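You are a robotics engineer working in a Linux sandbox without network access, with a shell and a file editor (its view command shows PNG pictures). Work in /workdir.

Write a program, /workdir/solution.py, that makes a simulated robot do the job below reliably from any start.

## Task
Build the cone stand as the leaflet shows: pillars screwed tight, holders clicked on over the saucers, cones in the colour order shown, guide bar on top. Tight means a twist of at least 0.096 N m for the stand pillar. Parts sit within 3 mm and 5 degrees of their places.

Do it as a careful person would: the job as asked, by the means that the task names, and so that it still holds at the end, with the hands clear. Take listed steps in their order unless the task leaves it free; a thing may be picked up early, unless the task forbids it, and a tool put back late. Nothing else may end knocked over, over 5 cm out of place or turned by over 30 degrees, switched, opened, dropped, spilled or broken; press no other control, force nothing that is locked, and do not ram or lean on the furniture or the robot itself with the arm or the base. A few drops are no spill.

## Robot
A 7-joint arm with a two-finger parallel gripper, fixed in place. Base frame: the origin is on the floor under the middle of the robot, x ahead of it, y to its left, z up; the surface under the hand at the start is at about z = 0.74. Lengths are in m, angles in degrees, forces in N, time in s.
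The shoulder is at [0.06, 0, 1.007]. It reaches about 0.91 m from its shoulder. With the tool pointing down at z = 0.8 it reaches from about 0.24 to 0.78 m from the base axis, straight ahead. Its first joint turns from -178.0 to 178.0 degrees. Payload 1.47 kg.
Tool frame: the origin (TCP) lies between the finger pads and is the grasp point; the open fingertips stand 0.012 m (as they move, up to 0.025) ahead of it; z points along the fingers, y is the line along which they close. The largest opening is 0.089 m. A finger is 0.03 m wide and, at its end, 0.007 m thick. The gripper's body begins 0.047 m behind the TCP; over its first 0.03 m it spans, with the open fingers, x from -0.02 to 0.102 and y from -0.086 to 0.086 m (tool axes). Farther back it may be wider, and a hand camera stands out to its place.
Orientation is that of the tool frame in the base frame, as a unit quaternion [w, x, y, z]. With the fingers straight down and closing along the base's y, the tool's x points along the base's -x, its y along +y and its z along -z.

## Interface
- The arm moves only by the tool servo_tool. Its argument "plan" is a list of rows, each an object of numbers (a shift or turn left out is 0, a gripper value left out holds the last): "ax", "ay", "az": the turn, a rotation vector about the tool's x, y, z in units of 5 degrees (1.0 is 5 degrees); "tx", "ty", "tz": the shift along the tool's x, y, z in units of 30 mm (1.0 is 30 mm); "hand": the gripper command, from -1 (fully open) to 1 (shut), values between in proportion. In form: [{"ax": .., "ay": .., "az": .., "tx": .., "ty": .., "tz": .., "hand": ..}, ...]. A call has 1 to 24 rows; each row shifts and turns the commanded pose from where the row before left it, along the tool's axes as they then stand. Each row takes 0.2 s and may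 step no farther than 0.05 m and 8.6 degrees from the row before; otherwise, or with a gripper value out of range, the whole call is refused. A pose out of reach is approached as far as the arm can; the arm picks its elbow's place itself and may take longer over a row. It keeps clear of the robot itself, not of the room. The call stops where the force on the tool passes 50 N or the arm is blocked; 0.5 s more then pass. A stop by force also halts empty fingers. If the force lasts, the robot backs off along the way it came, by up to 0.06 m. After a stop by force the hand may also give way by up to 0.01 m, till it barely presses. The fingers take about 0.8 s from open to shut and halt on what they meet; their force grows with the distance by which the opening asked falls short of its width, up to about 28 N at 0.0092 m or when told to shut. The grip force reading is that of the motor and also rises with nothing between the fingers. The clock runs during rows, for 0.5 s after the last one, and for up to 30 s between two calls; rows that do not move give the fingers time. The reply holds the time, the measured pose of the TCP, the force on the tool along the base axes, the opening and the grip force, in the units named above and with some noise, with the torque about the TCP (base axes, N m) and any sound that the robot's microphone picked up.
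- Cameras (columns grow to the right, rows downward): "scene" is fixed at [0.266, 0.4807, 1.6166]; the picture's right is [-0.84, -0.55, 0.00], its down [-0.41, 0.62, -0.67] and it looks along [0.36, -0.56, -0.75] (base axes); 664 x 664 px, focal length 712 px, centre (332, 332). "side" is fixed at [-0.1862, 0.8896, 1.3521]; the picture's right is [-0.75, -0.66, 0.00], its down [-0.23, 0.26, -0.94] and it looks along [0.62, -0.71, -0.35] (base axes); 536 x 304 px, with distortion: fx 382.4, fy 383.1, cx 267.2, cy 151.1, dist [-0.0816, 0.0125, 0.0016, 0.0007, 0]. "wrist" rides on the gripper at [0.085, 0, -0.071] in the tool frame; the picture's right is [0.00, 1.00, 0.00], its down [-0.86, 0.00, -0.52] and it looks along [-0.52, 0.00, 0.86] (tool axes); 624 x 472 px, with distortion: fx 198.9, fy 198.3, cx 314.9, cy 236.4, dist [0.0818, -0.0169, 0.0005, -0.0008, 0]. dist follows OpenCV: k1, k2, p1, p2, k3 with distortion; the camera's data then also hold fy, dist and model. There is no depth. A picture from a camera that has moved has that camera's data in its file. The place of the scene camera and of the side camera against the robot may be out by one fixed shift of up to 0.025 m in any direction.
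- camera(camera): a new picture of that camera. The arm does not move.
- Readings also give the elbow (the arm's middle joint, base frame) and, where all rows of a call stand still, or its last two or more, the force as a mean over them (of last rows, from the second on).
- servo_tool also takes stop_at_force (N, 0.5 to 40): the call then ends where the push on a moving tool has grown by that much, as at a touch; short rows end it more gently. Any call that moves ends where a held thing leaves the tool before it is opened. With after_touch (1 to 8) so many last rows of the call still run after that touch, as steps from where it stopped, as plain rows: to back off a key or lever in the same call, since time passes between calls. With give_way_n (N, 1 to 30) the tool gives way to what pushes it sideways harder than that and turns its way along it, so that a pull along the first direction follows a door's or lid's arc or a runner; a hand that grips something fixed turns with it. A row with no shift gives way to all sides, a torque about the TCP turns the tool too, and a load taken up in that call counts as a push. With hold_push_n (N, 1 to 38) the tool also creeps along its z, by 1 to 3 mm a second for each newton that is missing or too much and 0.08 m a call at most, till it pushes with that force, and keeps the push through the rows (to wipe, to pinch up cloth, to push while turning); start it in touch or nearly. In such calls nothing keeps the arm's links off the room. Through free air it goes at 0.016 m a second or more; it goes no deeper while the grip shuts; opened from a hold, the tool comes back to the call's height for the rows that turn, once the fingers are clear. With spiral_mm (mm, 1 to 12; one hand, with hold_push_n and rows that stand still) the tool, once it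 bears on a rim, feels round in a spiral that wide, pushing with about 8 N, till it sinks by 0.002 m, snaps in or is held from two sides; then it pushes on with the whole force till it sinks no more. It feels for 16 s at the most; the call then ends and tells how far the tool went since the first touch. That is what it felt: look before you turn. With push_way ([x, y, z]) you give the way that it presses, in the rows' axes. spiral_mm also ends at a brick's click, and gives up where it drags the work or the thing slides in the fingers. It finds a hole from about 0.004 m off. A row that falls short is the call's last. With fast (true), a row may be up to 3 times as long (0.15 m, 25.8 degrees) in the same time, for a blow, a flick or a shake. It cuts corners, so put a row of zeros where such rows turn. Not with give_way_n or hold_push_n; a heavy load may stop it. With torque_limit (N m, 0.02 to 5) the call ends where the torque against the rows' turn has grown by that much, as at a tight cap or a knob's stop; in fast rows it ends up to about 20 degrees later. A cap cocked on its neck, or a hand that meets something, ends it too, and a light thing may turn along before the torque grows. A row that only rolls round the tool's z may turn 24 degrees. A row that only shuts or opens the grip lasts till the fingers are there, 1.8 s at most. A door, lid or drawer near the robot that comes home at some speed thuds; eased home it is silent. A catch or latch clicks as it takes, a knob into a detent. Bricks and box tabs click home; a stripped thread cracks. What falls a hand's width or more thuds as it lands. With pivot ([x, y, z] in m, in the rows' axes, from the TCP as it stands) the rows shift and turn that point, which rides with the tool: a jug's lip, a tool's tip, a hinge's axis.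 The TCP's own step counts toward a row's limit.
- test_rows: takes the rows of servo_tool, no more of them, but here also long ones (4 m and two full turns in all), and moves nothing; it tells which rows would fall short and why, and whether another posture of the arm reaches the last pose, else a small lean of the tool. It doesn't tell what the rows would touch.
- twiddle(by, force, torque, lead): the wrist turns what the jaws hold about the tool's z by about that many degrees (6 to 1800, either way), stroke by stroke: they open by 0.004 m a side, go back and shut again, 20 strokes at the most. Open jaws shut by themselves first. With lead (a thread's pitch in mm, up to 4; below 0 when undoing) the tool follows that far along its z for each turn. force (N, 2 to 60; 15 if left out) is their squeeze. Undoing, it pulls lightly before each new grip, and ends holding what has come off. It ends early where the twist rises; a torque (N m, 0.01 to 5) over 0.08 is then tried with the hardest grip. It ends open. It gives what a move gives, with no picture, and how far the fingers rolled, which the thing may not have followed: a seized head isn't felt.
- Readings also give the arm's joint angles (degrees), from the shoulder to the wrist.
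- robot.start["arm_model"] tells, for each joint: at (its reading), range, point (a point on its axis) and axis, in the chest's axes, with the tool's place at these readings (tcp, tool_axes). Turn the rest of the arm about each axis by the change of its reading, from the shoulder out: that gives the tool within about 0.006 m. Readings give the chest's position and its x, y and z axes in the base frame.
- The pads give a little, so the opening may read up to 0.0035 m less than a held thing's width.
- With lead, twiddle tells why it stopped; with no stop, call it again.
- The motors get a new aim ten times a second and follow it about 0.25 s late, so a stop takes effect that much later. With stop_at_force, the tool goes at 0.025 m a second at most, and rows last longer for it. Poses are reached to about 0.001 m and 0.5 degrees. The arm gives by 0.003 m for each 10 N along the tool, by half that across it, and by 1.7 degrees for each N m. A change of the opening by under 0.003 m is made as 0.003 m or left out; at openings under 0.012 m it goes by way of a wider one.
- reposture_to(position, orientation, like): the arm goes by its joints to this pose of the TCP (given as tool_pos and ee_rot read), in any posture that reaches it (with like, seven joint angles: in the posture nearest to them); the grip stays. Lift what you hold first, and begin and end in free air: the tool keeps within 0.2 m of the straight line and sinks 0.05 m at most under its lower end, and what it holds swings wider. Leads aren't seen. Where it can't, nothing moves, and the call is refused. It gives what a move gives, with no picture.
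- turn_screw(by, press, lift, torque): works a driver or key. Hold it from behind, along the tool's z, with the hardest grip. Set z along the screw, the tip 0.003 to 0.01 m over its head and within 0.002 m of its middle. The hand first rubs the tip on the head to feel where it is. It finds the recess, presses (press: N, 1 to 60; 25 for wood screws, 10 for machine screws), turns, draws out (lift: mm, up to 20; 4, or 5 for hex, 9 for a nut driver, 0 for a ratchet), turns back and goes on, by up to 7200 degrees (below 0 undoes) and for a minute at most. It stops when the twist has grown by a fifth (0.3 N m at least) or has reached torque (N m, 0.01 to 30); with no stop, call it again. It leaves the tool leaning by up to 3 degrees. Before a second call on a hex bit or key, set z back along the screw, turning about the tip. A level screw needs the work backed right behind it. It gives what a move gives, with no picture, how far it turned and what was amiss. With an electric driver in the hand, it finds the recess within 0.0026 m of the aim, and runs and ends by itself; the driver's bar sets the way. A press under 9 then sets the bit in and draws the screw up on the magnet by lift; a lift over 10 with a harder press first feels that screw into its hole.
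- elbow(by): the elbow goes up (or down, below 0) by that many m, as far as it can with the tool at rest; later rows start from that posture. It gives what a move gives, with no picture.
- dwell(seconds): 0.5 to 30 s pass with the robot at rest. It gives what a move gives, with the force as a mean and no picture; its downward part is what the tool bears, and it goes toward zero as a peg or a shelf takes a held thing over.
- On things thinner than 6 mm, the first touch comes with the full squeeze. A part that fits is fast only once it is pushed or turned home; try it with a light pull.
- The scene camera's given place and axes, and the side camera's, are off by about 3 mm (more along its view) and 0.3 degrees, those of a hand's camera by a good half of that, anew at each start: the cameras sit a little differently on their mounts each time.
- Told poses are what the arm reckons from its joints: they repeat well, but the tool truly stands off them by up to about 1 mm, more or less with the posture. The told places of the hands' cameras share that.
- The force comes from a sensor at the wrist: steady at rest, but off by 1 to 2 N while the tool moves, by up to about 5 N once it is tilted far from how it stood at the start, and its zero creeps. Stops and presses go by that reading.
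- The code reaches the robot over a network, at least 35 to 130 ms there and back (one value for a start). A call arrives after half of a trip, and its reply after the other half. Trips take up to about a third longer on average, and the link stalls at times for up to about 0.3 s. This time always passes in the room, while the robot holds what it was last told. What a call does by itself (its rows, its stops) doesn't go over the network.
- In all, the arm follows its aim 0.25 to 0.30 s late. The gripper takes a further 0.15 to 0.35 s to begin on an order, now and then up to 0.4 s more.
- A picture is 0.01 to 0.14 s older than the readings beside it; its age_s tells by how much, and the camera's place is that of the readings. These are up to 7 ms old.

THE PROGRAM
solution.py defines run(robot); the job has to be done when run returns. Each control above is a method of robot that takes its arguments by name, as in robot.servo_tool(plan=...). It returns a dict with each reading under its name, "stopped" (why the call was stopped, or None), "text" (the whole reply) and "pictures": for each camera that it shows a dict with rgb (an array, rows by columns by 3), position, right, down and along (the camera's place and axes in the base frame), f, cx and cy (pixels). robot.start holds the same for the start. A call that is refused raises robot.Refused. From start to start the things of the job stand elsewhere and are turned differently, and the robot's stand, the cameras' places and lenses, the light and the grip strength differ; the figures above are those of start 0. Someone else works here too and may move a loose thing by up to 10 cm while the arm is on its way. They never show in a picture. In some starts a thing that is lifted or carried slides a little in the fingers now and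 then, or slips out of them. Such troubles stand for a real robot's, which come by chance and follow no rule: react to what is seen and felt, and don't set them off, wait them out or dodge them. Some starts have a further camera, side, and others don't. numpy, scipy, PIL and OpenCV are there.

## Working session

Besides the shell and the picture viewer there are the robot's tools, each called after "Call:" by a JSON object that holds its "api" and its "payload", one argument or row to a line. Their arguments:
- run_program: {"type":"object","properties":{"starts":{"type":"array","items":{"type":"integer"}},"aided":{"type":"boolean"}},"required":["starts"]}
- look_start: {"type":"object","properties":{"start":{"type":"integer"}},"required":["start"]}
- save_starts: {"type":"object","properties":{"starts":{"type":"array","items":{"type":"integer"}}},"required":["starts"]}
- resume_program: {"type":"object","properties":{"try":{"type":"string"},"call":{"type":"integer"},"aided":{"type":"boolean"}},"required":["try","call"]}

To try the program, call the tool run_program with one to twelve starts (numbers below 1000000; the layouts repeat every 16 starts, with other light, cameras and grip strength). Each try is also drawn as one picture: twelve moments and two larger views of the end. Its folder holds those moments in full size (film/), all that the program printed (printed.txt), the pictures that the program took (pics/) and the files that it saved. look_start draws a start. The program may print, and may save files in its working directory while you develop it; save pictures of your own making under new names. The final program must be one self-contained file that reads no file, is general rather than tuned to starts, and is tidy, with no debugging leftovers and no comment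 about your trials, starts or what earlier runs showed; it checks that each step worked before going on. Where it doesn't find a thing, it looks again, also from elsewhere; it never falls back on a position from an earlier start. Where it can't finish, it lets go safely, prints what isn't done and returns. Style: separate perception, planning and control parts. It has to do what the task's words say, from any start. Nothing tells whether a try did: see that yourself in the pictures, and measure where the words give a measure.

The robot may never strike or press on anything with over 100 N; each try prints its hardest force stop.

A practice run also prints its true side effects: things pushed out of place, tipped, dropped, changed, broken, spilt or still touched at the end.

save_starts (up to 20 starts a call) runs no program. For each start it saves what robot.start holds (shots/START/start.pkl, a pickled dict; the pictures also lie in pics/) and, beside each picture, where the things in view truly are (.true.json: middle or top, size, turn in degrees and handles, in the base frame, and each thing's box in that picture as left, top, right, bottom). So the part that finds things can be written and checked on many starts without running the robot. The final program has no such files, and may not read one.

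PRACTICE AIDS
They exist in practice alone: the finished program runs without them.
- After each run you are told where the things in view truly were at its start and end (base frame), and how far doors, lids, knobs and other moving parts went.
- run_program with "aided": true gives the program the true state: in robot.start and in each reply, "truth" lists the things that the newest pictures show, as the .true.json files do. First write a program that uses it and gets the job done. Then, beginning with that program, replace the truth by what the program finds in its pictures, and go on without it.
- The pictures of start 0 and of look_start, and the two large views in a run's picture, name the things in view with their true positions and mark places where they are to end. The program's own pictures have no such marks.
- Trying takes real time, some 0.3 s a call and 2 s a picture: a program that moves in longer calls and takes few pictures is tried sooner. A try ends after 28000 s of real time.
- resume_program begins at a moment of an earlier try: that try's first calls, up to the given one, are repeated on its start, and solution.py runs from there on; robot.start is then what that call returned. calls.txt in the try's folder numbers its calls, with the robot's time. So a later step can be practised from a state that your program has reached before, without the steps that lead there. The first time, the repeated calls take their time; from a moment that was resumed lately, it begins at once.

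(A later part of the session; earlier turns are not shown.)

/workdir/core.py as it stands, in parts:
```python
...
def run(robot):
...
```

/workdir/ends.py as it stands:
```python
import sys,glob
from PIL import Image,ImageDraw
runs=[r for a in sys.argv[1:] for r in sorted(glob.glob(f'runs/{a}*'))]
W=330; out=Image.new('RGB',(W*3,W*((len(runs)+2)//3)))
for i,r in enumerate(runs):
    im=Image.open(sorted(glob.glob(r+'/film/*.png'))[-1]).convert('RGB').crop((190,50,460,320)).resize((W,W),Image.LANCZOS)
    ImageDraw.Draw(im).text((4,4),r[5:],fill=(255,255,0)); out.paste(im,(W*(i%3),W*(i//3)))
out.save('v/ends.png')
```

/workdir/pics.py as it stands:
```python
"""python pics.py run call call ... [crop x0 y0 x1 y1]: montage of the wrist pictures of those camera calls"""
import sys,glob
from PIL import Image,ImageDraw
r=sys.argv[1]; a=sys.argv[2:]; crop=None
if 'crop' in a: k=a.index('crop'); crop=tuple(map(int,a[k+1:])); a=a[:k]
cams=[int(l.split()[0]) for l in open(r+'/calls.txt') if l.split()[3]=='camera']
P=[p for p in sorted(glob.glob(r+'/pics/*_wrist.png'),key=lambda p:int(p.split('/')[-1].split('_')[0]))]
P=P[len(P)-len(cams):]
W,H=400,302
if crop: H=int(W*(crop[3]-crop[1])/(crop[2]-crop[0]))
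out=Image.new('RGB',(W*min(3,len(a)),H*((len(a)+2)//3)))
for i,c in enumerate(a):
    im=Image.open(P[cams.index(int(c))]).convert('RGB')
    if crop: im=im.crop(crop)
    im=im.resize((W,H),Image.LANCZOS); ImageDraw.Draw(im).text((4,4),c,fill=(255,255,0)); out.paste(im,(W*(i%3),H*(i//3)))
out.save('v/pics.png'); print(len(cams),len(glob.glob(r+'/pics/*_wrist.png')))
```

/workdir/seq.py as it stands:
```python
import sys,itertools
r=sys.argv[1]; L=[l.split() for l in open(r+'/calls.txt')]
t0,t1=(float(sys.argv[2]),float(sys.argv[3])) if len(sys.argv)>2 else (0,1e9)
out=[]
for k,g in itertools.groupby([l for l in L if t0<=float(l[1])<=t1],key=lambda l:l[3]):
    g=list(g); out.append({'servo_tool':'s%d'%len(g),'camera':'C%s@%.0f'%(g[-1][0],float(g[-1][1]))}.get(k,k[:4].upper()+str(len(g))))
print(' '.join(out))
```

Call:
{"api": "run_program", "payload": {
  "starts": [124,125,126,127,128,129]
}}

```text
start 124: the program ran to its end; ended at 921 s after 406 calls; force stops 0; side effects: none; picture: runs/063_start124/film.png
truly, at the start (base frame, m): cone stand base middle [0.581, 0.082, 0.774], turned 168.0 degrees; cone saucer middle [0.489, 0.297, 0.755], turned -44.0 degrees; overlocker cone middle [0.728, 0.382, 0.799], turned -142.0 degrees; cone saucer middle [0.629, 0.292, 0.755], turned 121.0 degrees; overlocker cone middle [0.522, 0.4, 0.799], turned 90.0 degrees; cone saucer middle [0.712, 0.3, 0.755], turned 90.0 degrees; overlocker cone middle [0.617, 0.378, 0.799], turned -1.0 degrees; thread guide bar middle [0.617, -0.305, 0.761], turned 0.0 degrees; stand pillar middle [0.637, -0.235, 0.839], turned 90.0 degrees; stand pillar middle [0.717, -0.235, 0.839], turned 90.0 degrees; cone holder middle [0.628, -0.149, 0.764], turned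 -88.0 degrees; cone holder middle [0.704, -0.178, 0.764], turned 143.0 degrees; cone holder middle [0.543, -0.253, 0.764], turned -72.0 degrees
truly, at the end (base frame, m): cone stand base middle [0.58, 0.083, 0.774], turned 168.0 degrees; cone saucer middle [0.653, 0.063, 0.762], turned -46.0 degrees; overlocker cone middle [0.651, 0.062, 0.81], turned -152.0 degrees; cone saucer middle [0.579, 0.078, 0.762], turned 159.0 degrees; overlocker cone middle [0.579, 0.078, 0.81], turned 67.0 degrees; cone saucer middle [0.506, 0.093, 0.762], turned -172.0 degrees; overlocker cone middle [0.505, 0.094, 0.81], turned 103.0 degrees; thread guide bar middle [0.58, 0.077, 0.925], turned -12.0 degrees; stand pillar middle [0.704, 0.051, 0.846], turned 101.0 degrees; stand pillar middle [0.454, 0.104, 0.846], turned 115.0 degrees; cone holder middle [0.579, 0.078, 0.785], turned -54.0 degrees; cone holder middle [0.505, 0.093, 0.785], turned 84.0 degrees; cone holder middle [0.652, 0.062, 0.785], turned 148.0 degrees; cone stand leaflet middle [0.862, 0.061, 0.873], turned -90.0 degrees; cone parts board middle [0.617, 0.35, 0.744], turned -90.0 degrees
The cone stand is built.

start 125: the program ran to its end; ended at 1140 s after 496 calls; force stops 0; side effects: none; picture: runs/063_start125/film.png
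truly, at the start (base frame, m): cone stand base middle [0.572, -0.081, 0.774], turned -18.0 degrees; cone saucer middle [0.482, 0.112, 0.755], turned 66.0 degrees; overlocker cone middle [0.825, 0.255, 0.763], turned 66.0 degrees; cone saucer middle [0.603, 0.108, 0.755], turned 179.0 degrees; overlocker cone middle [0.488, 0.277, 0.799], turned 104.0 degrees; cone saucer middle [0.683, 0.134, 0.755], turned -85.0 degrees; overlocker cone middle [0.597, 0.252, 0.799], turned -125.0 degrees; thread guide bar middle [0.617, -0.455, 0.761], turned 0.0 degrees; stand pillar middle [0.637, -0.385, 0.839], turned 90.0 degrees; stand pillar middle [0.717, -0.385, 0.839], turned 90.0 degrees; cone holder middle [0.666, -0.333, 0.764], turned -118.0 degrees; cone holder middle [0.513, -0.17, 0.755], turned 136.0 degrees; cone holder middle [0.712, -0.224, 0.755], turned 40.0 degrees; cone parts board middle [0.608, 0.191, 0.744], turned -88.0 degrees
truly, at the end (base frame, m): cone stand base middle [0.572, -0.08, 0.774], turned -18.0 degrees; cone saucer middle [0.573, -0.075, 0.762], turned 49.0 degrees; overlocker cone middle [0.502, -0.051, 0.81], turned -147.0 degrees; cone saucer middle [0.503, -0.053, 0.762], turned 150.0 degrees; overlocker cone middle [0.575, -0.075, 0.81], turned 69.0 degrees; cone saucer middle [0.645, -0.098, 0.762], turned -146.0 degrees; overlocker cone middle [0.646, -0.099, 0.81], turned 162.0 degrees; thread guide bar middle [0.573, -0.075, 0.925], turned -18.0 degrees; stand pillar middle [0.452, -0.036, 0.846], turned 151.0 degrees; stand pillar middle [0.695, -0.115, 0.846], turned 152.0 degrees; cone holder middle [0.574, -0.075, 0.785], turned -141.0 degrees; cone holder middle [0.503, -0.052, 0.785], turned 121.0 degrees; cone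 holder middle [0.645, -0.099, 0.785], turned 172.0 degrees; cone stand leaflet middle [0.862, -0.089, 0.873], turned -90.0 degrees; cone parts board middle [0.608, 0.191, 0.744], turned -88.0 degrees
The cone stand is built.

start 126: the program ran to its end; ended at 1017 s after 435 calls; force stops 0; side effects: none; picture: runs/063_start126/film.png
truly, at the start (base frame, m): cone stand base middle [0.556, -0.032, 0.774], turned 95.0 degrees; cone saucer middle [0.488, 0.199, 0.755], turned 17.0 degrees; overlocker cone middle [0.807, 0.403, 0.763], turned -36.0 degrees; cone saucer middle [0.578, 0.227, 0.755], turned 45.0 degrees; overlocker cone middle [0.474, 0.324, 0.799], turned -159.0 degrees; cone saucer middle [0.712, 0.2, 0.755], turned 90.0 degrees; overlocker cone middle [0.622, 0.326, 0.799], turned 2.0 degrees; thread guide bar middle [0.617, -0.405, 0.761], turned 0.0 degrees; stand pillar middle [0.637, -0.335, 0.839], turned 90.0 degrees; stand pillar middle [0.717, -0.335, 0.839], turned 90.0 degrees; cone holder middle [0.627, -0.278, 0.764], turned -93.0 degrees; cone holder middle [0.587, -0.344, 0.764], turned -78.0 degrees; cone holder middle [0.65, -0.18, 0.755], turned 140.0 degrees; cone parts board middle [0.617, 0.25, 0.744], turned -90.0 degrees
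truly, at the end (base frame, m): cone stand base middle [0.556, -0.032, 0.774], turned 95.0 degrees; cone saucer middle [0.558, -0.108, 0.762], turned -33.0 degrees; overlocker cone middle [0.558, -0.107, 0.81], turned 111.0 degrees; cone saucer middle [0.552, -0.032, 0.762], turned -18.0 degrees; overlocker cone middle [0.551, -0.033, 0.81], turned 153.0 degrees; cone saucer middle [0.545, 0.041, 0.762], turned 138.0 degrees; overlocker cone middle [0.545, 0.042, 0.81], turned 37.0 degrees; thread guide bar middle [0.551, -0.032, 0.925], turned -85.0 degrees; stand pillar middle [0.563, -0.16, 0.846], turned 131.0 degrees; stand pillar middle [0.54, 0.095, 0.846], turned 101.0 degrees; cone holder middle [0.551, -0.033, 0.786], turned -89.0 degrees; cone holder middle [0.558, -0.107, 0.785], turned -151.0 degrees; cone holder middle [0.545, 0.042, 0.785], turned 162.0 degrees; cone stand leaflet middle [0.862, -0.039, 0.873], turned -90.0 degrees
The cone stand is built.

start 127: the program ran to its end; ended at 1350 s after 587 calls; force stops 0; side effects: none; picture: runs/063_start127/film.png
truly, at the start (base frame, m): cone stand base middle [0.578, 0.061, 0.774], turned 8.0 degrees; cone saucer middle [0.485, 0.293, 0.755], turned 66.0 degrees; overlocker cone middle [0.755, 0.391, 0.799], turned 164.0 degrees; cone saucer middle [0.614, 0.292, 0.755], turned 91.0 degrees; overlocker cone middle [0.496, 0.389, 0.799], turned -138.0 degrees; cone saucer middle [0.709, 0.294, 0.755], turned 91.0 degrees; overlocker cone middle [0.653, 0.493, 0.768], turned 179.0 degrees; thread guide bar middle [0.617, -0.305, 0.761], turned 0.0 degrees; stand pillar middle [0.637, -0.235, 0.839], turned 90.0 degrees; stand pillar middle [0.717, -0.235, 0.839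], turned 90.0 degrees; cone holder middle [0.566, -0.096, 0.755], turned 141.0 degrees; cone holder middle [0.577, -0.2, 0.764], turned -126.0 degrees; cone holder middle [0.526, -0.065, 0.755], turned -14.0 degrees; cone parts board middle [0.613, 0.342, 0.744], turned -89.0 degrees; blue sample shorts middle [0.602, 0.594, 0.767], its own corners (two of the hem, then the upper outer ends) [[0.558, 0.553, 0.741], [0.684, 0.582, 0.742], [0.65, 0.632, 0.741], [0.514, 0.64, 0.741]], the middle of its top edge [0.604, 0.702, 0.745], 24% lying open
truly, at the end (base frame, m): cone stand base middle [0.577, 0.06, 0.774], turned 8.0 degrees; cone saucer middle [0.502, 0.055, 0.762], turned -87.0 degrees; overlocker cone middle [0.502, 0.054, 0.81], turned 8.0 degrees; cone saucer middle [0.577, 0.065, 0.762], turned 27.0 degrees; overlocker cone middle [0.578, 0.066, 0.81], turned -156.0 degrees; cone saucer middle [0.651, 0.076, 0.762], turned 123.0 degrees; overlocker cone middle [0.65, 0.076, 0.81], turned 24.0 degrees; thread guide bar middle [0.576, 0.066, 0.925], turned 8.0 degrees; stand pillar middle [0.45, 0.047, 0.846], turned 102.0 degrees; stand pillar middle [0.703, 0.084, 0.846], turned 105.0 degrees; cone holder middle [0.577, 0.065, 0.785], turned 155.0 degrees; cone holder middle [0.502, 0.054, 0.785], turned -71.0 degrees; cone holder middle [0.651, 0.076, 0.785], turned 69.0 degrees; cone stand leaflet middle [0.862, 0.061, 0.873], turned -90.0 degrees; cone parts board middle [0.613, 0.342, 0.744], turned -89.0 degrees
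Setback: a move was stopped: stopped in row 9: the held thing left the tool; the commanded pose is now the measured one.
Setback: a move was stopped: stopped in row 9: the held thing left the tool; the commanded pose is now the measured one.
Setback: there is no room to put the holder down as it is held.
Setback: there is no room to put the holder down as it is held.
Setback: a move was stopped: stopped in row 11: the held thing left the tool; the commanded pose is now the measured one.
The cone stand is built.

start 128: the program ran to its end; ended at 989 s after 415 calls; force stops 0; side effects: none; picture: runs/063_start128/film.png
truly, at the start (base frame, m): cone stand base middle [0.646, -0.101, 0.774], turned -96.0 degrees; cone saucer middle [0.468, 0.174, 0.754], turned -169.0 degrees; overlocker cone middle [0.711, 0.288, 0.799], turned -75.0 degrees; cone saucer middle [0.619, 0.17, 0.755], turned -109.0 degrees; overlocker cone middle [0.546, 0.261, 0.799], turned 91.0 degrees; cone saucer middle [0.712, 0.15, 0.755], turned 90.0 degrees; overlocker cone middle [0.617, 0.25, 0.799], turned 90.0 degrees; thread guide bar middle [0.617, -0.455, 0.761], turned 0.0 degrees; stand pillar middle [0.637, -0.385, 0.839], turned 90.0 degrees; stand pillar middle [0.717, -0.385, 0.839], turned 90.0 degrees; cone holder middle [0.554, -0.373, 0.764], turned -87.0 degrees; cone holder middle [0.489, -0.345, 0.764], turned -175.0 degrees; cone holder middle [0.538, -0.239, 0.755], turned 45.0 degrees; cone parts board middle [0.617, 0.2, 0.744], turned -90.0 degrees; blue sample shorts middle [0.599, 0.443, 0.771], its own corners (two of the hem, then the upper outer ends) [[0.558, 0.403, 0.741], [0.685, 0.431, 0.742], [0.65, 0.481, 0.741], [0.514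, 0.49, 0.741]], the middle of its top edge [0.603, 0.551, 0.744], 23% lying open
truly, at the end (base frame, m): cone stand base middle [0.647, -0.102, 0.774], turned -97.0 degrees; cone saucer middle [0.642, -0.178, 0.762], turned -115.0 degrees; overlocker cone middle [0.661, -0.028, 0.81], turned -61.0 degrees; cone saucer middle [0.652, -0.102, 0.762], turned 152.0 degrees; overlocker cone middle [0.651, -0.103, 0.81], turned 56.0 degrees; cone saucer middle [0.66, -0.028, 0.762], turned 116.0 degrees; overlocker cone middle [0.643, -0.176, 0.81], turned 11.0 degrees; thread guide bar middle [0.652, -0.102, 0.925], turned -97.0 degrees; stand pillar middle [0.667, 0.025, 0.846], turned 149.0 degrees; stand pillar middle [0.637, -0.23, 0.846], turned 136.0 degrees; cone holder middle [0.652, -0.103, 0.785], turned 80.0 degrees; cone holder middle [0.661, -0.028, 0.785], turned 96.0 degrees; cone holder middle [0.643, -0.177, 0.785], turned -51.0 degrees; cone stand leaflet middle [0.862, -0.089, 0.873], turned -90.0 degrees; pillar parts board middle [0.617, -0.38, 0.749], turned -90.0 degrees
Setback: the part is held back.
The cone stand is built.

start 129: the program ran to its end; ended at 1010 s after 429 calls; force stops 0; side effects: none; picture: runs/063_start129/film.png
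truly, at the start (base frame, m): cone stand base middle [0.625, -0.085, 0.774], turned 91.0 degrees; cone saucer middle [0.469, 0.21, 0.755], turned -62.0 degrees; overlocker cone middle [0.704, 0.279, 0.799], turned 50.0 degrees; cone saucer middle [0.575, 0.146, 0.755], turned 91.0 degrees; overlocker cone middle [0.413, 0.362, 0.763], turned 43.0 degrees; cone saucer middle [0.69, 0.146, 0.755], turned -60.0 degrees; overlocker cone middle [0.555, 0.253, 0.799], turned 173.0 degrees; thread guide bar middle [0.617, -0.455, 0.761], turned 0.0 degrees; stand pillar middle [0.637, -0.385, 0.839], turned 90.0 degrees; stand pillar middle [0.717, -0.385, 0.839], turned 90.0 degrees; cone holder middle [0.67, -0.329, 0.764], turned -124.0 degrees; cone holder middle [0.517, -0.242, 0.755], turned 60.0 degrees; cone holder middle [0.564, -0.367, 0.764], turned 120.0 degrees; blue sample shorts middle [0.6, 0.443, 0.771], its own corners (two of the hem, then the upper outer ends) [[0.558, 0.403, 0.741], [0.685, 0.431, 0.742], [0.65, 0.48, 0.741], [0.514, 0.49, 0.741]], the middle of its top edge [0.603, 0.551, 0.744], 23% lying open; cone parts board middle [0.608, 0.213, 0.744], turned -90.0 degrees
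truly, at the end (base frame, m): cone stand base middle [0.625, -0.085, 0.774], turned 91.0 degrees; cone saucer middle [0.618, -0.009, 0.762], turned 17.0 degrees; overlocker cone middle [0.621, -0.159, 0.81], turned -107.0 degrees; cone saucer middle [0.621, -0.16, 0.762], turned 1.0 degrees; overlocker cone middle [0.619, -0.083, 0.81], turned -52.0 degrees; cone saucer middle [0.62, -0.084, 0.762], turned -109.0 degrees; overlocker cone middle [0.619, -0.009, 0.81], turned -168.0 degrees; thread guide bar middle [0.62, -0.084, 0.925], turned -89.0 degrees; stand pillar middle [0.621, -0.213, 0.846], turned 138.0 degrees; stand pillar middle [0.618, 0.043, 0.846], turned 94.0 degrees; cone holder middle [0.621, -0.16, 0.785], turned 27.0 degrees; cone holder middle [0.619, -0.01, 0.785], turned -118.0 degrees; cone holder middle [0.62, -0.085, 0.785], turned 51.0 degrees; cone stand leaflet middle [0.862, -0.09, 0.873], turned -90.0 degrees
Setback: the saucer is not where it was.
The cone stand is built.
```

```bash
cd /workdir && python ends.py 063 && cat > presses.py <<'EOF'
"""Durations of the servo calls round each press (12-row pushes last about 3 s, the easing about 2.2 s)."""
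import sys,itertools
for r in sys.argv[1:]:
    L=[l.split() for l in open(r+'/calls.txt')]; t=[0]+[float(l[1]) for l in L]
    D=[(int(l[0]),l[3],float(l[1])-t[i]) for i,l in enumerate(L)]
    print(r)
    for k,g in itertools.groupby(D,key=lambda d:d[1]):
        g=list(g)
        if k=='servo_tool' and len(g)>=11: print('  ',g[0][0],' '.join('%.1f'%d[2] for d in g))
EOF
python presses.py runs/063_start126 runs/063_start124
```

```text
runs/063_start126
   65 1.3 0.8 0.7 0.8 0.8 3.5 0.9 0.8 4.2 1.1 1.2 1.7 0.8 1.4
   180 3.0 1.2 1.4 1.3 1.6 0.7 0.8 0.7 1.8 2.9 3.0 3.0 2.9 3.0 2.1 1.8
   240 1.0 1.7 1.0 1.4 1.0 0.8 2.3 1.2 1.3 1.4 1.3 0.8 1.8 2.9 3.0 2.2 1.7
   292 3.0 1.2 1.3 1.4 1.7 0.8 0.7 1.8 3.0 3.0 2.9 2.2 1.7
runs/063_start124
   39 1.1 0.8 0.8 0.8 0.8 0.8 3.8 1.0 0.8 0.8 4.2 1.2 1.4
   73 1.1 0.8 0.8 0.7 2.7 1.0 0.8 0.7 0.8 4.7 1.1 1.2 1.8 0.8 1.2
   194 3.1 1.1 1.4 1.4 3.2 0.8 0.8 1.8 3.0 3.0 3.0 2.1 1.8
   245 2.7 1.0 1.5 1.0 0.8 0.7 0.8 1.2 1.1 0.8 1.7 1.2 1.4 1.4 1.6 0.7 0.8 0.8 1.9 3.0 2.9 2.2 1.8
   303 3.1 1.2 1.4 1.4 5.2 2.2 0.8 0.7 1.8 3.0 2.9 3.0 3.0 2.2 1.7
```

View /workdir/v/ends.png

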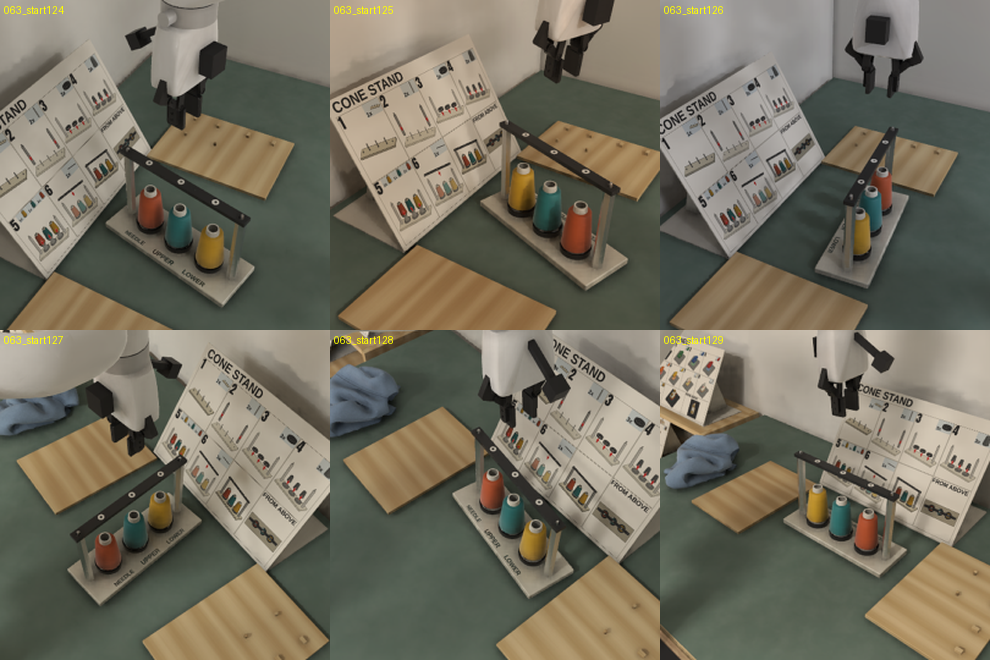

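Call:
{"api": "run_program", "payload": {
  "starts": [130,131,132,133,134,135]
}}

```text
start 130: the program ran to its end; ended at 1220 s after 538 calls; force stops 0; side effects: none; picture: runs/064_start130/film.png
truly, at the start (base frame, m): cone stand base middle [0.55, 0.011, 0.774], turned 8.0 degrees; cone saucer middle [0.509, 0.161, 0.755], turned -123.0 degrees; overlocker cone middle [0.773, 0.397, 0.763], turned 115.0 degrees; cone saucer middle [0.603, 0.212, 0.755], turned -102.0 degrees; overlocker cone middle [0.514, 0.333, 0.799], turned 38.0 degrees; cone saucer middle [0.694, 0.191, 0.755], turned 91.0 degrees; overlocker cone middle [0.608, 0.337, 0.799], turned 41.0 degrees; thread guide bar middle [0.617, -0.405, 0.761], turned 0.0 degrees; stand pillar middle [0.637, -0.335, 0.839], turned 90.0 degrees; stand pillar middle [0.717, -0.335, 0.839], turned 90.0 degrees; cone holder middle [0.686, -0.174, 0.755], turned 92.0 degrees; cone holder middle [0.519, -0.351, 0.764], turned -143.0 degrees; cone holder middle [0.656, -0.292, 0.764], turned -98.0 degrees; cone parts board middle [0.598, 0.239, 0.744], turned -89.0 degrees; blue sample shorts middle [0.599, 0.493, 0.771], its own corners (two of the hem, then the upper outer ends) [[0.558, 0.453, 0.741], [0.685, 0.481, 0.742], [0.649, 0.531, 0.741], [0.514, 0.54, 0.741]], the middle of its top edge [0.603, 0.601, 0.744], 23% lying open
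truly, at the end (base frame, m): cone stand base middle [0.55, 0.011, 0.774], turned 8.0 degrees; cone saucer middle [0.624, 0.026, 0.762], turned 180.0 degrees; overlocker cone middle [0.475, 0.004, 0.81], turned 129.0 degrees; cone saucer middle [0.55, 0.016, 0.762], turned -131.0 degrees; overlocker cone middle [0.551, 0.016, 0.81], turned -5.0 degrees; cone saucer middle [0.475, 0.005, 0.762], turned 82.0 degrees; overlocker cone middle [0.625, 0.026, 0.81], turned 47.0 degrees; thread guide bar middle [0.55, 0.016, 0.925], turned 8.0 degrees; stand pillar middle [0.423, -0.002, 0.846], turned 148.0 degrees; stand pillar middle [0.676, 0.033, 0.846], turned 103.0 degrees; cone holder middle [0.624, 0.026, 0.785], turned -68.0 degrees; cone holder middle [0.475, 0.005, 0.785], turned 82.0 degrees; cone stand leaflet middle [0.862, -0.039, 0.873], turned -90.0 degrees; cone parts board middle [0.598, 0.239, 0.744], turned -89.0 degrees
Setback: the holder has left its place.
The cone stand is built.

start 131: the program ran to its end; ended at 1203 s after 506 calls; force stops 0; side effects: none; picture: runs/064_start131/film.png
truly, at the start (base frame, m): cone stand base middle [0.679, 0.024, 0.774], turned -94.0 degrees; cone saucer middle [0.519, 0.264, 0.755], turned -175.0 degrees; overlocker cone middle [0.83, 0.318, 0.763], turned 65.0 degrees; cone saucer middle [0.603, 0.25, 0.755], turned 87.0 degrees; overlocker cone middle [0.497, 0.404, 0.799], turned 131.0 degrees; cone saucer middle [0.697, 0.245, 0.755], turned 87.0 degrees; overlocker cone middle [0.647, 0.324, 0.799], turned -15.0 degrees; thread guide bar middle [0.617, -0.355, 0.761], turned 0.0 degrees; stand pillar middle [0.637, -0.285, 0.839], turned 90.0 degrees; stand pillar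 middle [0.717, -0.285, 0.839], turned 90.0 degrees; cone holder middle [0.7, -0.194, 0.764], turned -30.0 degrees; cone holder middle [0.54, -0.1, 0.755], turned -159.0 degrees; cone holder middle [0.63, -0.182, 0.764], turned 35.0 degrees; pillar parts board middle [0.617, -0.28, 0.749], turned -90.0 degrees
truly, at the end (base frame, m): cone stand base middle [0.678, 0.024, 0.774], turned -94.0 degrees; cone saucer middle [0.689, 0.098, 0.762], turned -149.0 degrees; overlocker cone middle [0.689, 0.098, 0.81], turned -158.0 degrees; cone saucer middle [0.684, 0.024, 0.762], turned 118.0 degrees; overlocker cone middle [0.685, 0.024, 0.81], turned 99.0 degrees; cone saucer middle [0.679, -0.052, 0.762], turned 47.0 degrees; overlocker cone middle [0.678, -0.051, 0.81], turned -108.0 degrees; thread guide bar middle [0.684, 0.024, 0.925], turned 86.0 degrees; stand pillar middle [0.693, 0.151, 0.846], turned 106.0 degrees; stand pillar middle [0.674, -0.104, 0.846], turned 91.0 degrees; cone holder middle [0.683, 0.024, 0.785], turned -88.0 degrees; cone holder middle [0.689, 0.099, 0.785], turned 167.0 degrees; cone holder middle [0.678, -0.051, 0.785], turned 61.0 degrees; cone stand leaflet middle [0.862, 0.01, 0.873], turned -90.0 degrees
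The cone stand is built.

start 132: the program ran to its end; ended at 1126 s after 477 calls; force stops 0; side effects: none; picture: runs/064_start132/film.png
truly, at the start (base frame, m): cone stand base middle [0.671, 0.009, 0.774], turned -85.0 degrees; cone saucer middle [0.506, 0.195, 0.754], turned -98.0 degrees; overlocker cone middle [0.744, 0.378, 0.799], turned 120.0 degrees; cone saucer middle [0.617, 0.25, 0.755], turned 90.0 degrees; overlocker cone middle [0.389, 0.284, 0.763], turned 94.0 degrees; cone saucer middle [0.712, 0.25, 0.755], turned 90.0 degrees; overlocker cone middle [0.623, 0.386, 0.799], turned -103.0 degrees; thread guide bar middle [0.617, -0.355, 0.761], turned 0.0 degrees; stand pillar middle [0.637, -0.285, 0.839], turned 90.0 degrees; stand pillar middle [0.717, -0.285, 0.839], turned 90.0 degrees; cone holder middle [0.507, -0.144, 0.755], turned -16.0 degrees; cone holder middle [0.588, -0.286, 0.764], turned -51.0 degrees; cone holder middle [0.677, -0.223, 0.764], turned 28.0 degrees
truly, at the end (base frame, m): cone stand base middle [0.671, 0.009, 0.774], turned -86.0 degrees; cone saucer middle [0.681, -0.064, 0.762], turned -47.0 degrees; overlocker cone middle [0.671, 0.084, 0.81], turned 141.0 degrees; cone saucer middle [0.67, 0.084, 0.762], turned 115.0 degrees; overlocker cone middle [0.676, 0.01, 0.81], turned -73.0 degrees; cone saucer middle [0.676, 0.01, 0.762], turned 28.0 degrees; overlocker cone middle [0.681, -0.066, 0.81], turned 107.0 degrees; thread guide bar middle [0.676, 0.01, 0.925], turned -86.0 degrees; stand pillar middle [0.666, 0.137, 0.846], turned 172.0 degrees; stand pillar middle [0.686, -0.118, 0.846], turned 88.0 degrees; cone holder middle [0.67, 0.085, 0.785], turned -51.0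 degrees; cone holder middle [0.682, -0.065, 0.785], turned -133.0 degrees; cone holder middle [0.676, 0.01, 0.785], turned -112.0 degrees; cone stand leaflet middle [0.862, 0.011, 0.873], turned -90.0 degrees
The cone stand is built.

start 133: the program ran to its end; ended at 1094 s after 472 calls; force stops 0; side effects: none; picture: runs/064_start133/film.png
truly, at the start (base frame, m): cone stand base middle [0.556, -0.03, 0.774], turned 175.0 degrees; cone saucer middle [0.475, 0.096, 0.754], turned 56.0 degrees; overlocker cone middle [0.734, 0.297, 0.799], turned -2.0 degrees; cone saucer middle [0.617, 0.15, 0.755], turned 90.0 degrees; overlocker cone middle [0.497, 0.21, 0.799], turned -18.0 degrees; cone saucer middle [0.723, 0.209, 0.755], turned 61.0 degrees; overlocker cone middle [0.617, 0.25, 0.799], turned 90.0 degrees; thread guide bar middle [0.617, -0.455, 0.761], turned 0.0 degrees; stand pillar middle [0.637, -0.385, 0.839], turned 90.0 degrees; stand pillar middle [0.717, -0.385, 0.839], turned 90.0 degrees; cone holder middle [0.668, -0.298, 0.764], turned -66.0 degrees; cone holder middle [0.511, -0.197, 0.755], turned -163.0 degrees; cone holder middle [0.62, -0.22, 0.755], turned 66.0 degrees; cone parts board middle [0.617, 0.2, 0.744], turned -90.0 degrees; cone stand leaflet middle [0.862, -0.089, 0.873], turned -90.0 degrees
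truly, at the end (base frame, m): cone stand base middle [0.555, -0.03, 0.774], turned 175.0 degrees; cone saucer middle [0.481, -0.028, 0.762], turned 32.0 degrees; overlocker cone middle [0.63, -0.041, 0.81], turned -61.0 degrees; cone saucer middle [0.63, -0.042, 0.762], turned 9.0 degrees; overlocker cone middle [0.555, -0.034, 0.81], turned -33.0 degrees; cone saucer middle [0.555, -0.035, 0.762], turned -8.0 degrees; overlocker cone middle [0.481, -0.028, 0.81], turned 61.0 degrees; thread guide bar middle [0.555, -0.035, 0.925], turned -5.0 degrees; stand pillar middle [0.682, -0.047, 0.846], turned 150.0 degrees; stand pillar middle [0.427, -0.024, 0.846], turned 89.0 degrees; cone holder middle [0.48, -0.028, 0.785], turned 109.0 degrees; cone holder middle [0.629, -0.042, 0.785], turned -107.0 degrees; cone holder middle [0.555, -0.035, 0.785], turned -139.0 degrees; cone stand leaflet middle [0.862, -0.089, 0.873], turned -90.0 degrees; cone parts board middle [0.617, 0.2, 0.744], turned -90.0 degrees
Setback: the saucer is not where it was.
The cone stand is built.

start 134: the program ran to its end; ended at 1053 s after 448 calls; force stops 0; side effects: none; picture: runs/064_start134/film.png
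truly, at the start (base frame, m): cone stand base middle [0.568, 0.001, 0.774], turned 161.0 degrees; cone saucer middle [0.521, 0.269, 0.755], turned 107.0 degrees; overlocker cone middle [0.76, 0.417, 0.799], turned 159.0 degrees; cone saucer middle [0.617, 0.3, 0.755], turned 90.0 degrees; overlocker cone middle [0.389, 0.374, 0.763], turned -91.0 degrees; cone saucer middle [0.712, 0.3, 0.755], turned 90.0 degrees; overlocker cone middle [0.587, 0.433, 0.799], turned 72.0 degrees; thread guide bar middle [0.624, -0.298, 0.761], turned 1.0 degrees; stand pillar middle [0.643, -0.228, 0.839], turned 91.0 degrees; stand pillar middle [0.723, -0.227, 0.839], turned 91.0 degrees; cone holder middle [0.563, -0.237, 0.764], turned -124.0 degrees; cone holder middle [0.588, -0.168, 0.764], turned 3.0 degrees; cone holder middle [0.688, -0.174, 0.764], turned 90.0 degrees; pillar parts board middle [0.623, -0.223, 0.749], turned -89.0 degrees
truly, at the end (base frame, m): cone stand base middle [0.568, 0.001, 0.774], turned 161.0 degrees; cone saucer middle [0.567, -0.003, 0.762], turned 72.0 degrees; overlocker cone middle [0.639, -0.029, 0.81], turned 123.0 degrees; cone saucer middle [0.638, -0.029, 0.762], turned 13.0 degrees; overlocker cone middle [0.568, -0.003, 0.81], turned 18.0 degrees; cone saucer middle [0.496, 0.021, 0.762], turned -164.0 degrees; overlocker cone middle [0.495, 0.022, 0.81], turned 163.0 degrees; thread guide bar middle [0.567, -0.003, 0.925], turned -19.0 degrees; stand pillar middle [0.688, -0.046, 0.846], turned 92.0 degrees; stand pillar middle [0.446, 0.039, 0.846], turned 107.0 degrees; cone holder middle [0.637, -0.028, 0.786], turned 126.0 degrees; cone holder middle [0.567, -0.004, 0.785], turned 152.0 degrees; cone holder middle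 [0.496, 0.021, 0.785], turned 139.0 degrees; cone stand leaflet middle [0.866, 0.07, 0.873], turned -89.0 degrees; pillar parts board middle [0.623, -0.223, 0.749], turned -89.0 degrees
The cone stand is built.

start 135: the program ran to its end; ended at 1249 s after 551 calls; force stops 0; side effects: none; picture: runs/064_start135/film.png
truly, at the start (base frame, m): cone stand base middle [0.557, 0.049, 0.774], turned 5.0 degrees; cone saucer middle [0.521, 0.221, 0.755], turned 158.0 degrees; overlocker cone middle [0.746, 0.373, 0.799], turned -123.0 degrees; cone saucer middle [0.617, 0.25, 0.755], turned 90.0 degrees; overlocker cone middle [0.487, 0.335, 0.799], turned -132.0 degrees; cone saucer middle [0.712, 0.25, 0.755], turned 90.0 degrees; overlocker cone middle [0.618, 0.456, 0.775], turned 4.0 degrees; thread guide bar middle [0.617, -0.355, 0.761], turned 0.0 degrees; stand pillar middle [0.637, -0.285, 0.839], turned 90.0 degrees; stand pillar middle [0.717, -0.285, 0.839], turned 90.0 degrees; cone holder middle [0.495, -0.266, 0.764], turned -87.0 degrees; cone holder middle [0.606, -0.183, 0.764], turned 39.0 degrees; cone holder middle [0.566, -0.259, 0.764], turned 73.0 degrees
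truly, at the end (base frame, m): cone stand base middle [0.557, 0.049, 0.774], turned 5.0 degrees; cone saucer middle [0.631, 0.061, 0.762], turned 77.0 degrees; overlocker cone middle [0.484, 0.047, 0.81], turned -79.0 degrees; cone saucer middle [0.483, 0.047, 0.762], turned -154.0 degrees; overlocker cone middle [0.558, 0.053, 0.81], turned -152.0 degrees; cone saucer middle [0.557, 0.054, 0.762], turned 89.0 degrees; overlocker cone middle [0.631, 0.061, 0.81], turned -153.0 degrees; thread guide bar middle [0.557, 0.054, 0.925], turned 5.0 degrees; stand pillar middle [0.429, 0.042, 0.846], turned 161.0 degrees; stand pillar middle [0.684, 0.066, 0.846], turned 103.0 degrees; cone holder middle [0.632, 0.061, 0.785], turned -114.0 degrees; cone holder middle [0.482, 0.047, 0.785], turned 126.0 degrees; cone holder middle [0.557, 0.054, 0.785], turned 136.0 degrees; cone stand leaflet middle [0.862, 0.011, 0.873], turned -90.0 degrees; cone parts board middle [0.617, 0.3, 0.744], turned -90.0 degrees
Setback: a move was stopped: stopped in row 5: the held thing left the tool; the commanded pose is now the measured one.
Setback: the red cone has slipped.
Setback: there is no room to put the yellow cone down as it is held.
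Setback: there is no room to put the yellow cone down as it is held.
The cone stand is built.
```

```bash
cd /workdir && python ends.py 064 && python presses.py runs/064_start130 runs/064_start134 && python seq.py runs/064_start130 780 960
```

```text
runs/064_start130
   68 1.1 1.0 3.9 1.0 0.8 4.4 1.2 1.2 1.9 0.8 1.5
   225 1.1 1.6 1.0 2.3 1.3 1.4 1.4 5.2 0.9 0.8 0.8 0.8 1.8 3.0 3.1 3.0 3.0 2.2 1.8
   309 3.1 1.2 1.4 1.5 1.4 0.8 0.8 0.8 2.0 3.0 3.0 2.2 1.8
   389 1.1 0.8 0.8 2.9 1.4 1.4 1.4 2.2 0.8 0.8 0.9 1.8 3.1 3.0 2.2 1.8
runs/064_start134
   68 1.1 3.9 1.1 0.9 0.8 1.0 4.2 1.2 1.3 1.8 0.9 1.4
   185 3.2 1.4 1.5 1.7 2.3 0.8 2.0 3.0 3.1 2.3 1.9
   235 2.8 1.1 1.6 1.1 0.9 1.3 1.3 1.5 1.5 1.9 0.8 2.0 3.0 3.1 2.3 1.9
   318 1.1 1.7 1.0 0.9 0.9 1.6 1.1 0.9 0.9 1.5 1.1 0.9 2.4 1.3 1.5 1.5 5.3 0.9 0.9 1.9 3.2 3.0 3.1 3.1 2.3 1.9
s6 C303@790 s1 C305@795 s2 C308@798 s13 C322@821 s2 C325@827 s1 C327@829 s4 C332@838 s1 C334@841 s2 C337@844 s4 C342@852 s1 C344@855 s1 C346@858 s1 C348@861 s1 C350@865 s1 C352@869 s2 C355@884 s1 C357@886 s4 C362@895 s2 C365@903 s2 C368@907 s5 C374@917 s1 C376@919 s3 C380@927 s2 C383@934 s4 C388@939 s13
```

View /workdir/v/ends.png

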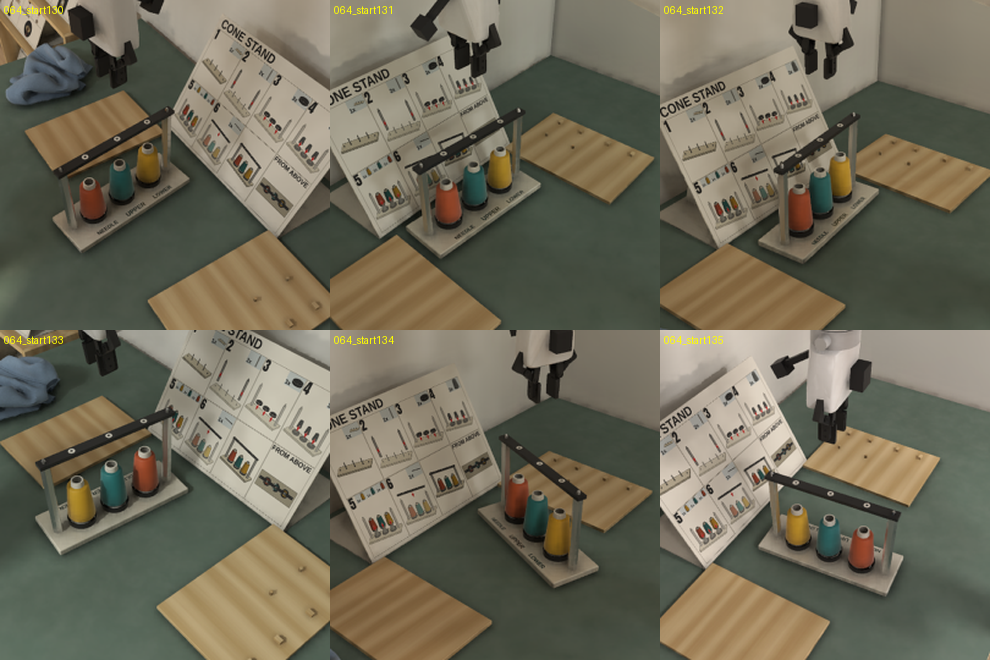

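```bash
cd /workdir && python seq.py runs/064_start130 935 1010 && python - <<'EOF'
import subprocess
L=[l.split() for l in open('runs/064_start130/calls.txt')]
c=[l[0] for l in L if l[3]=='camera' and int(l[0])>400][0]
subprocess.run(['python','pics.py','runs/064_start130',c,'crop','130','100','500','380'])
EOF
```

```text
s4 C388@939 s16 C405@965 s2 C408@971 s1 C410@973 s6 C417@984 s1 C419@988 s1 C421@991 s3 C425@999 s2 C428@1005 s1 C430@1007
154 155
```

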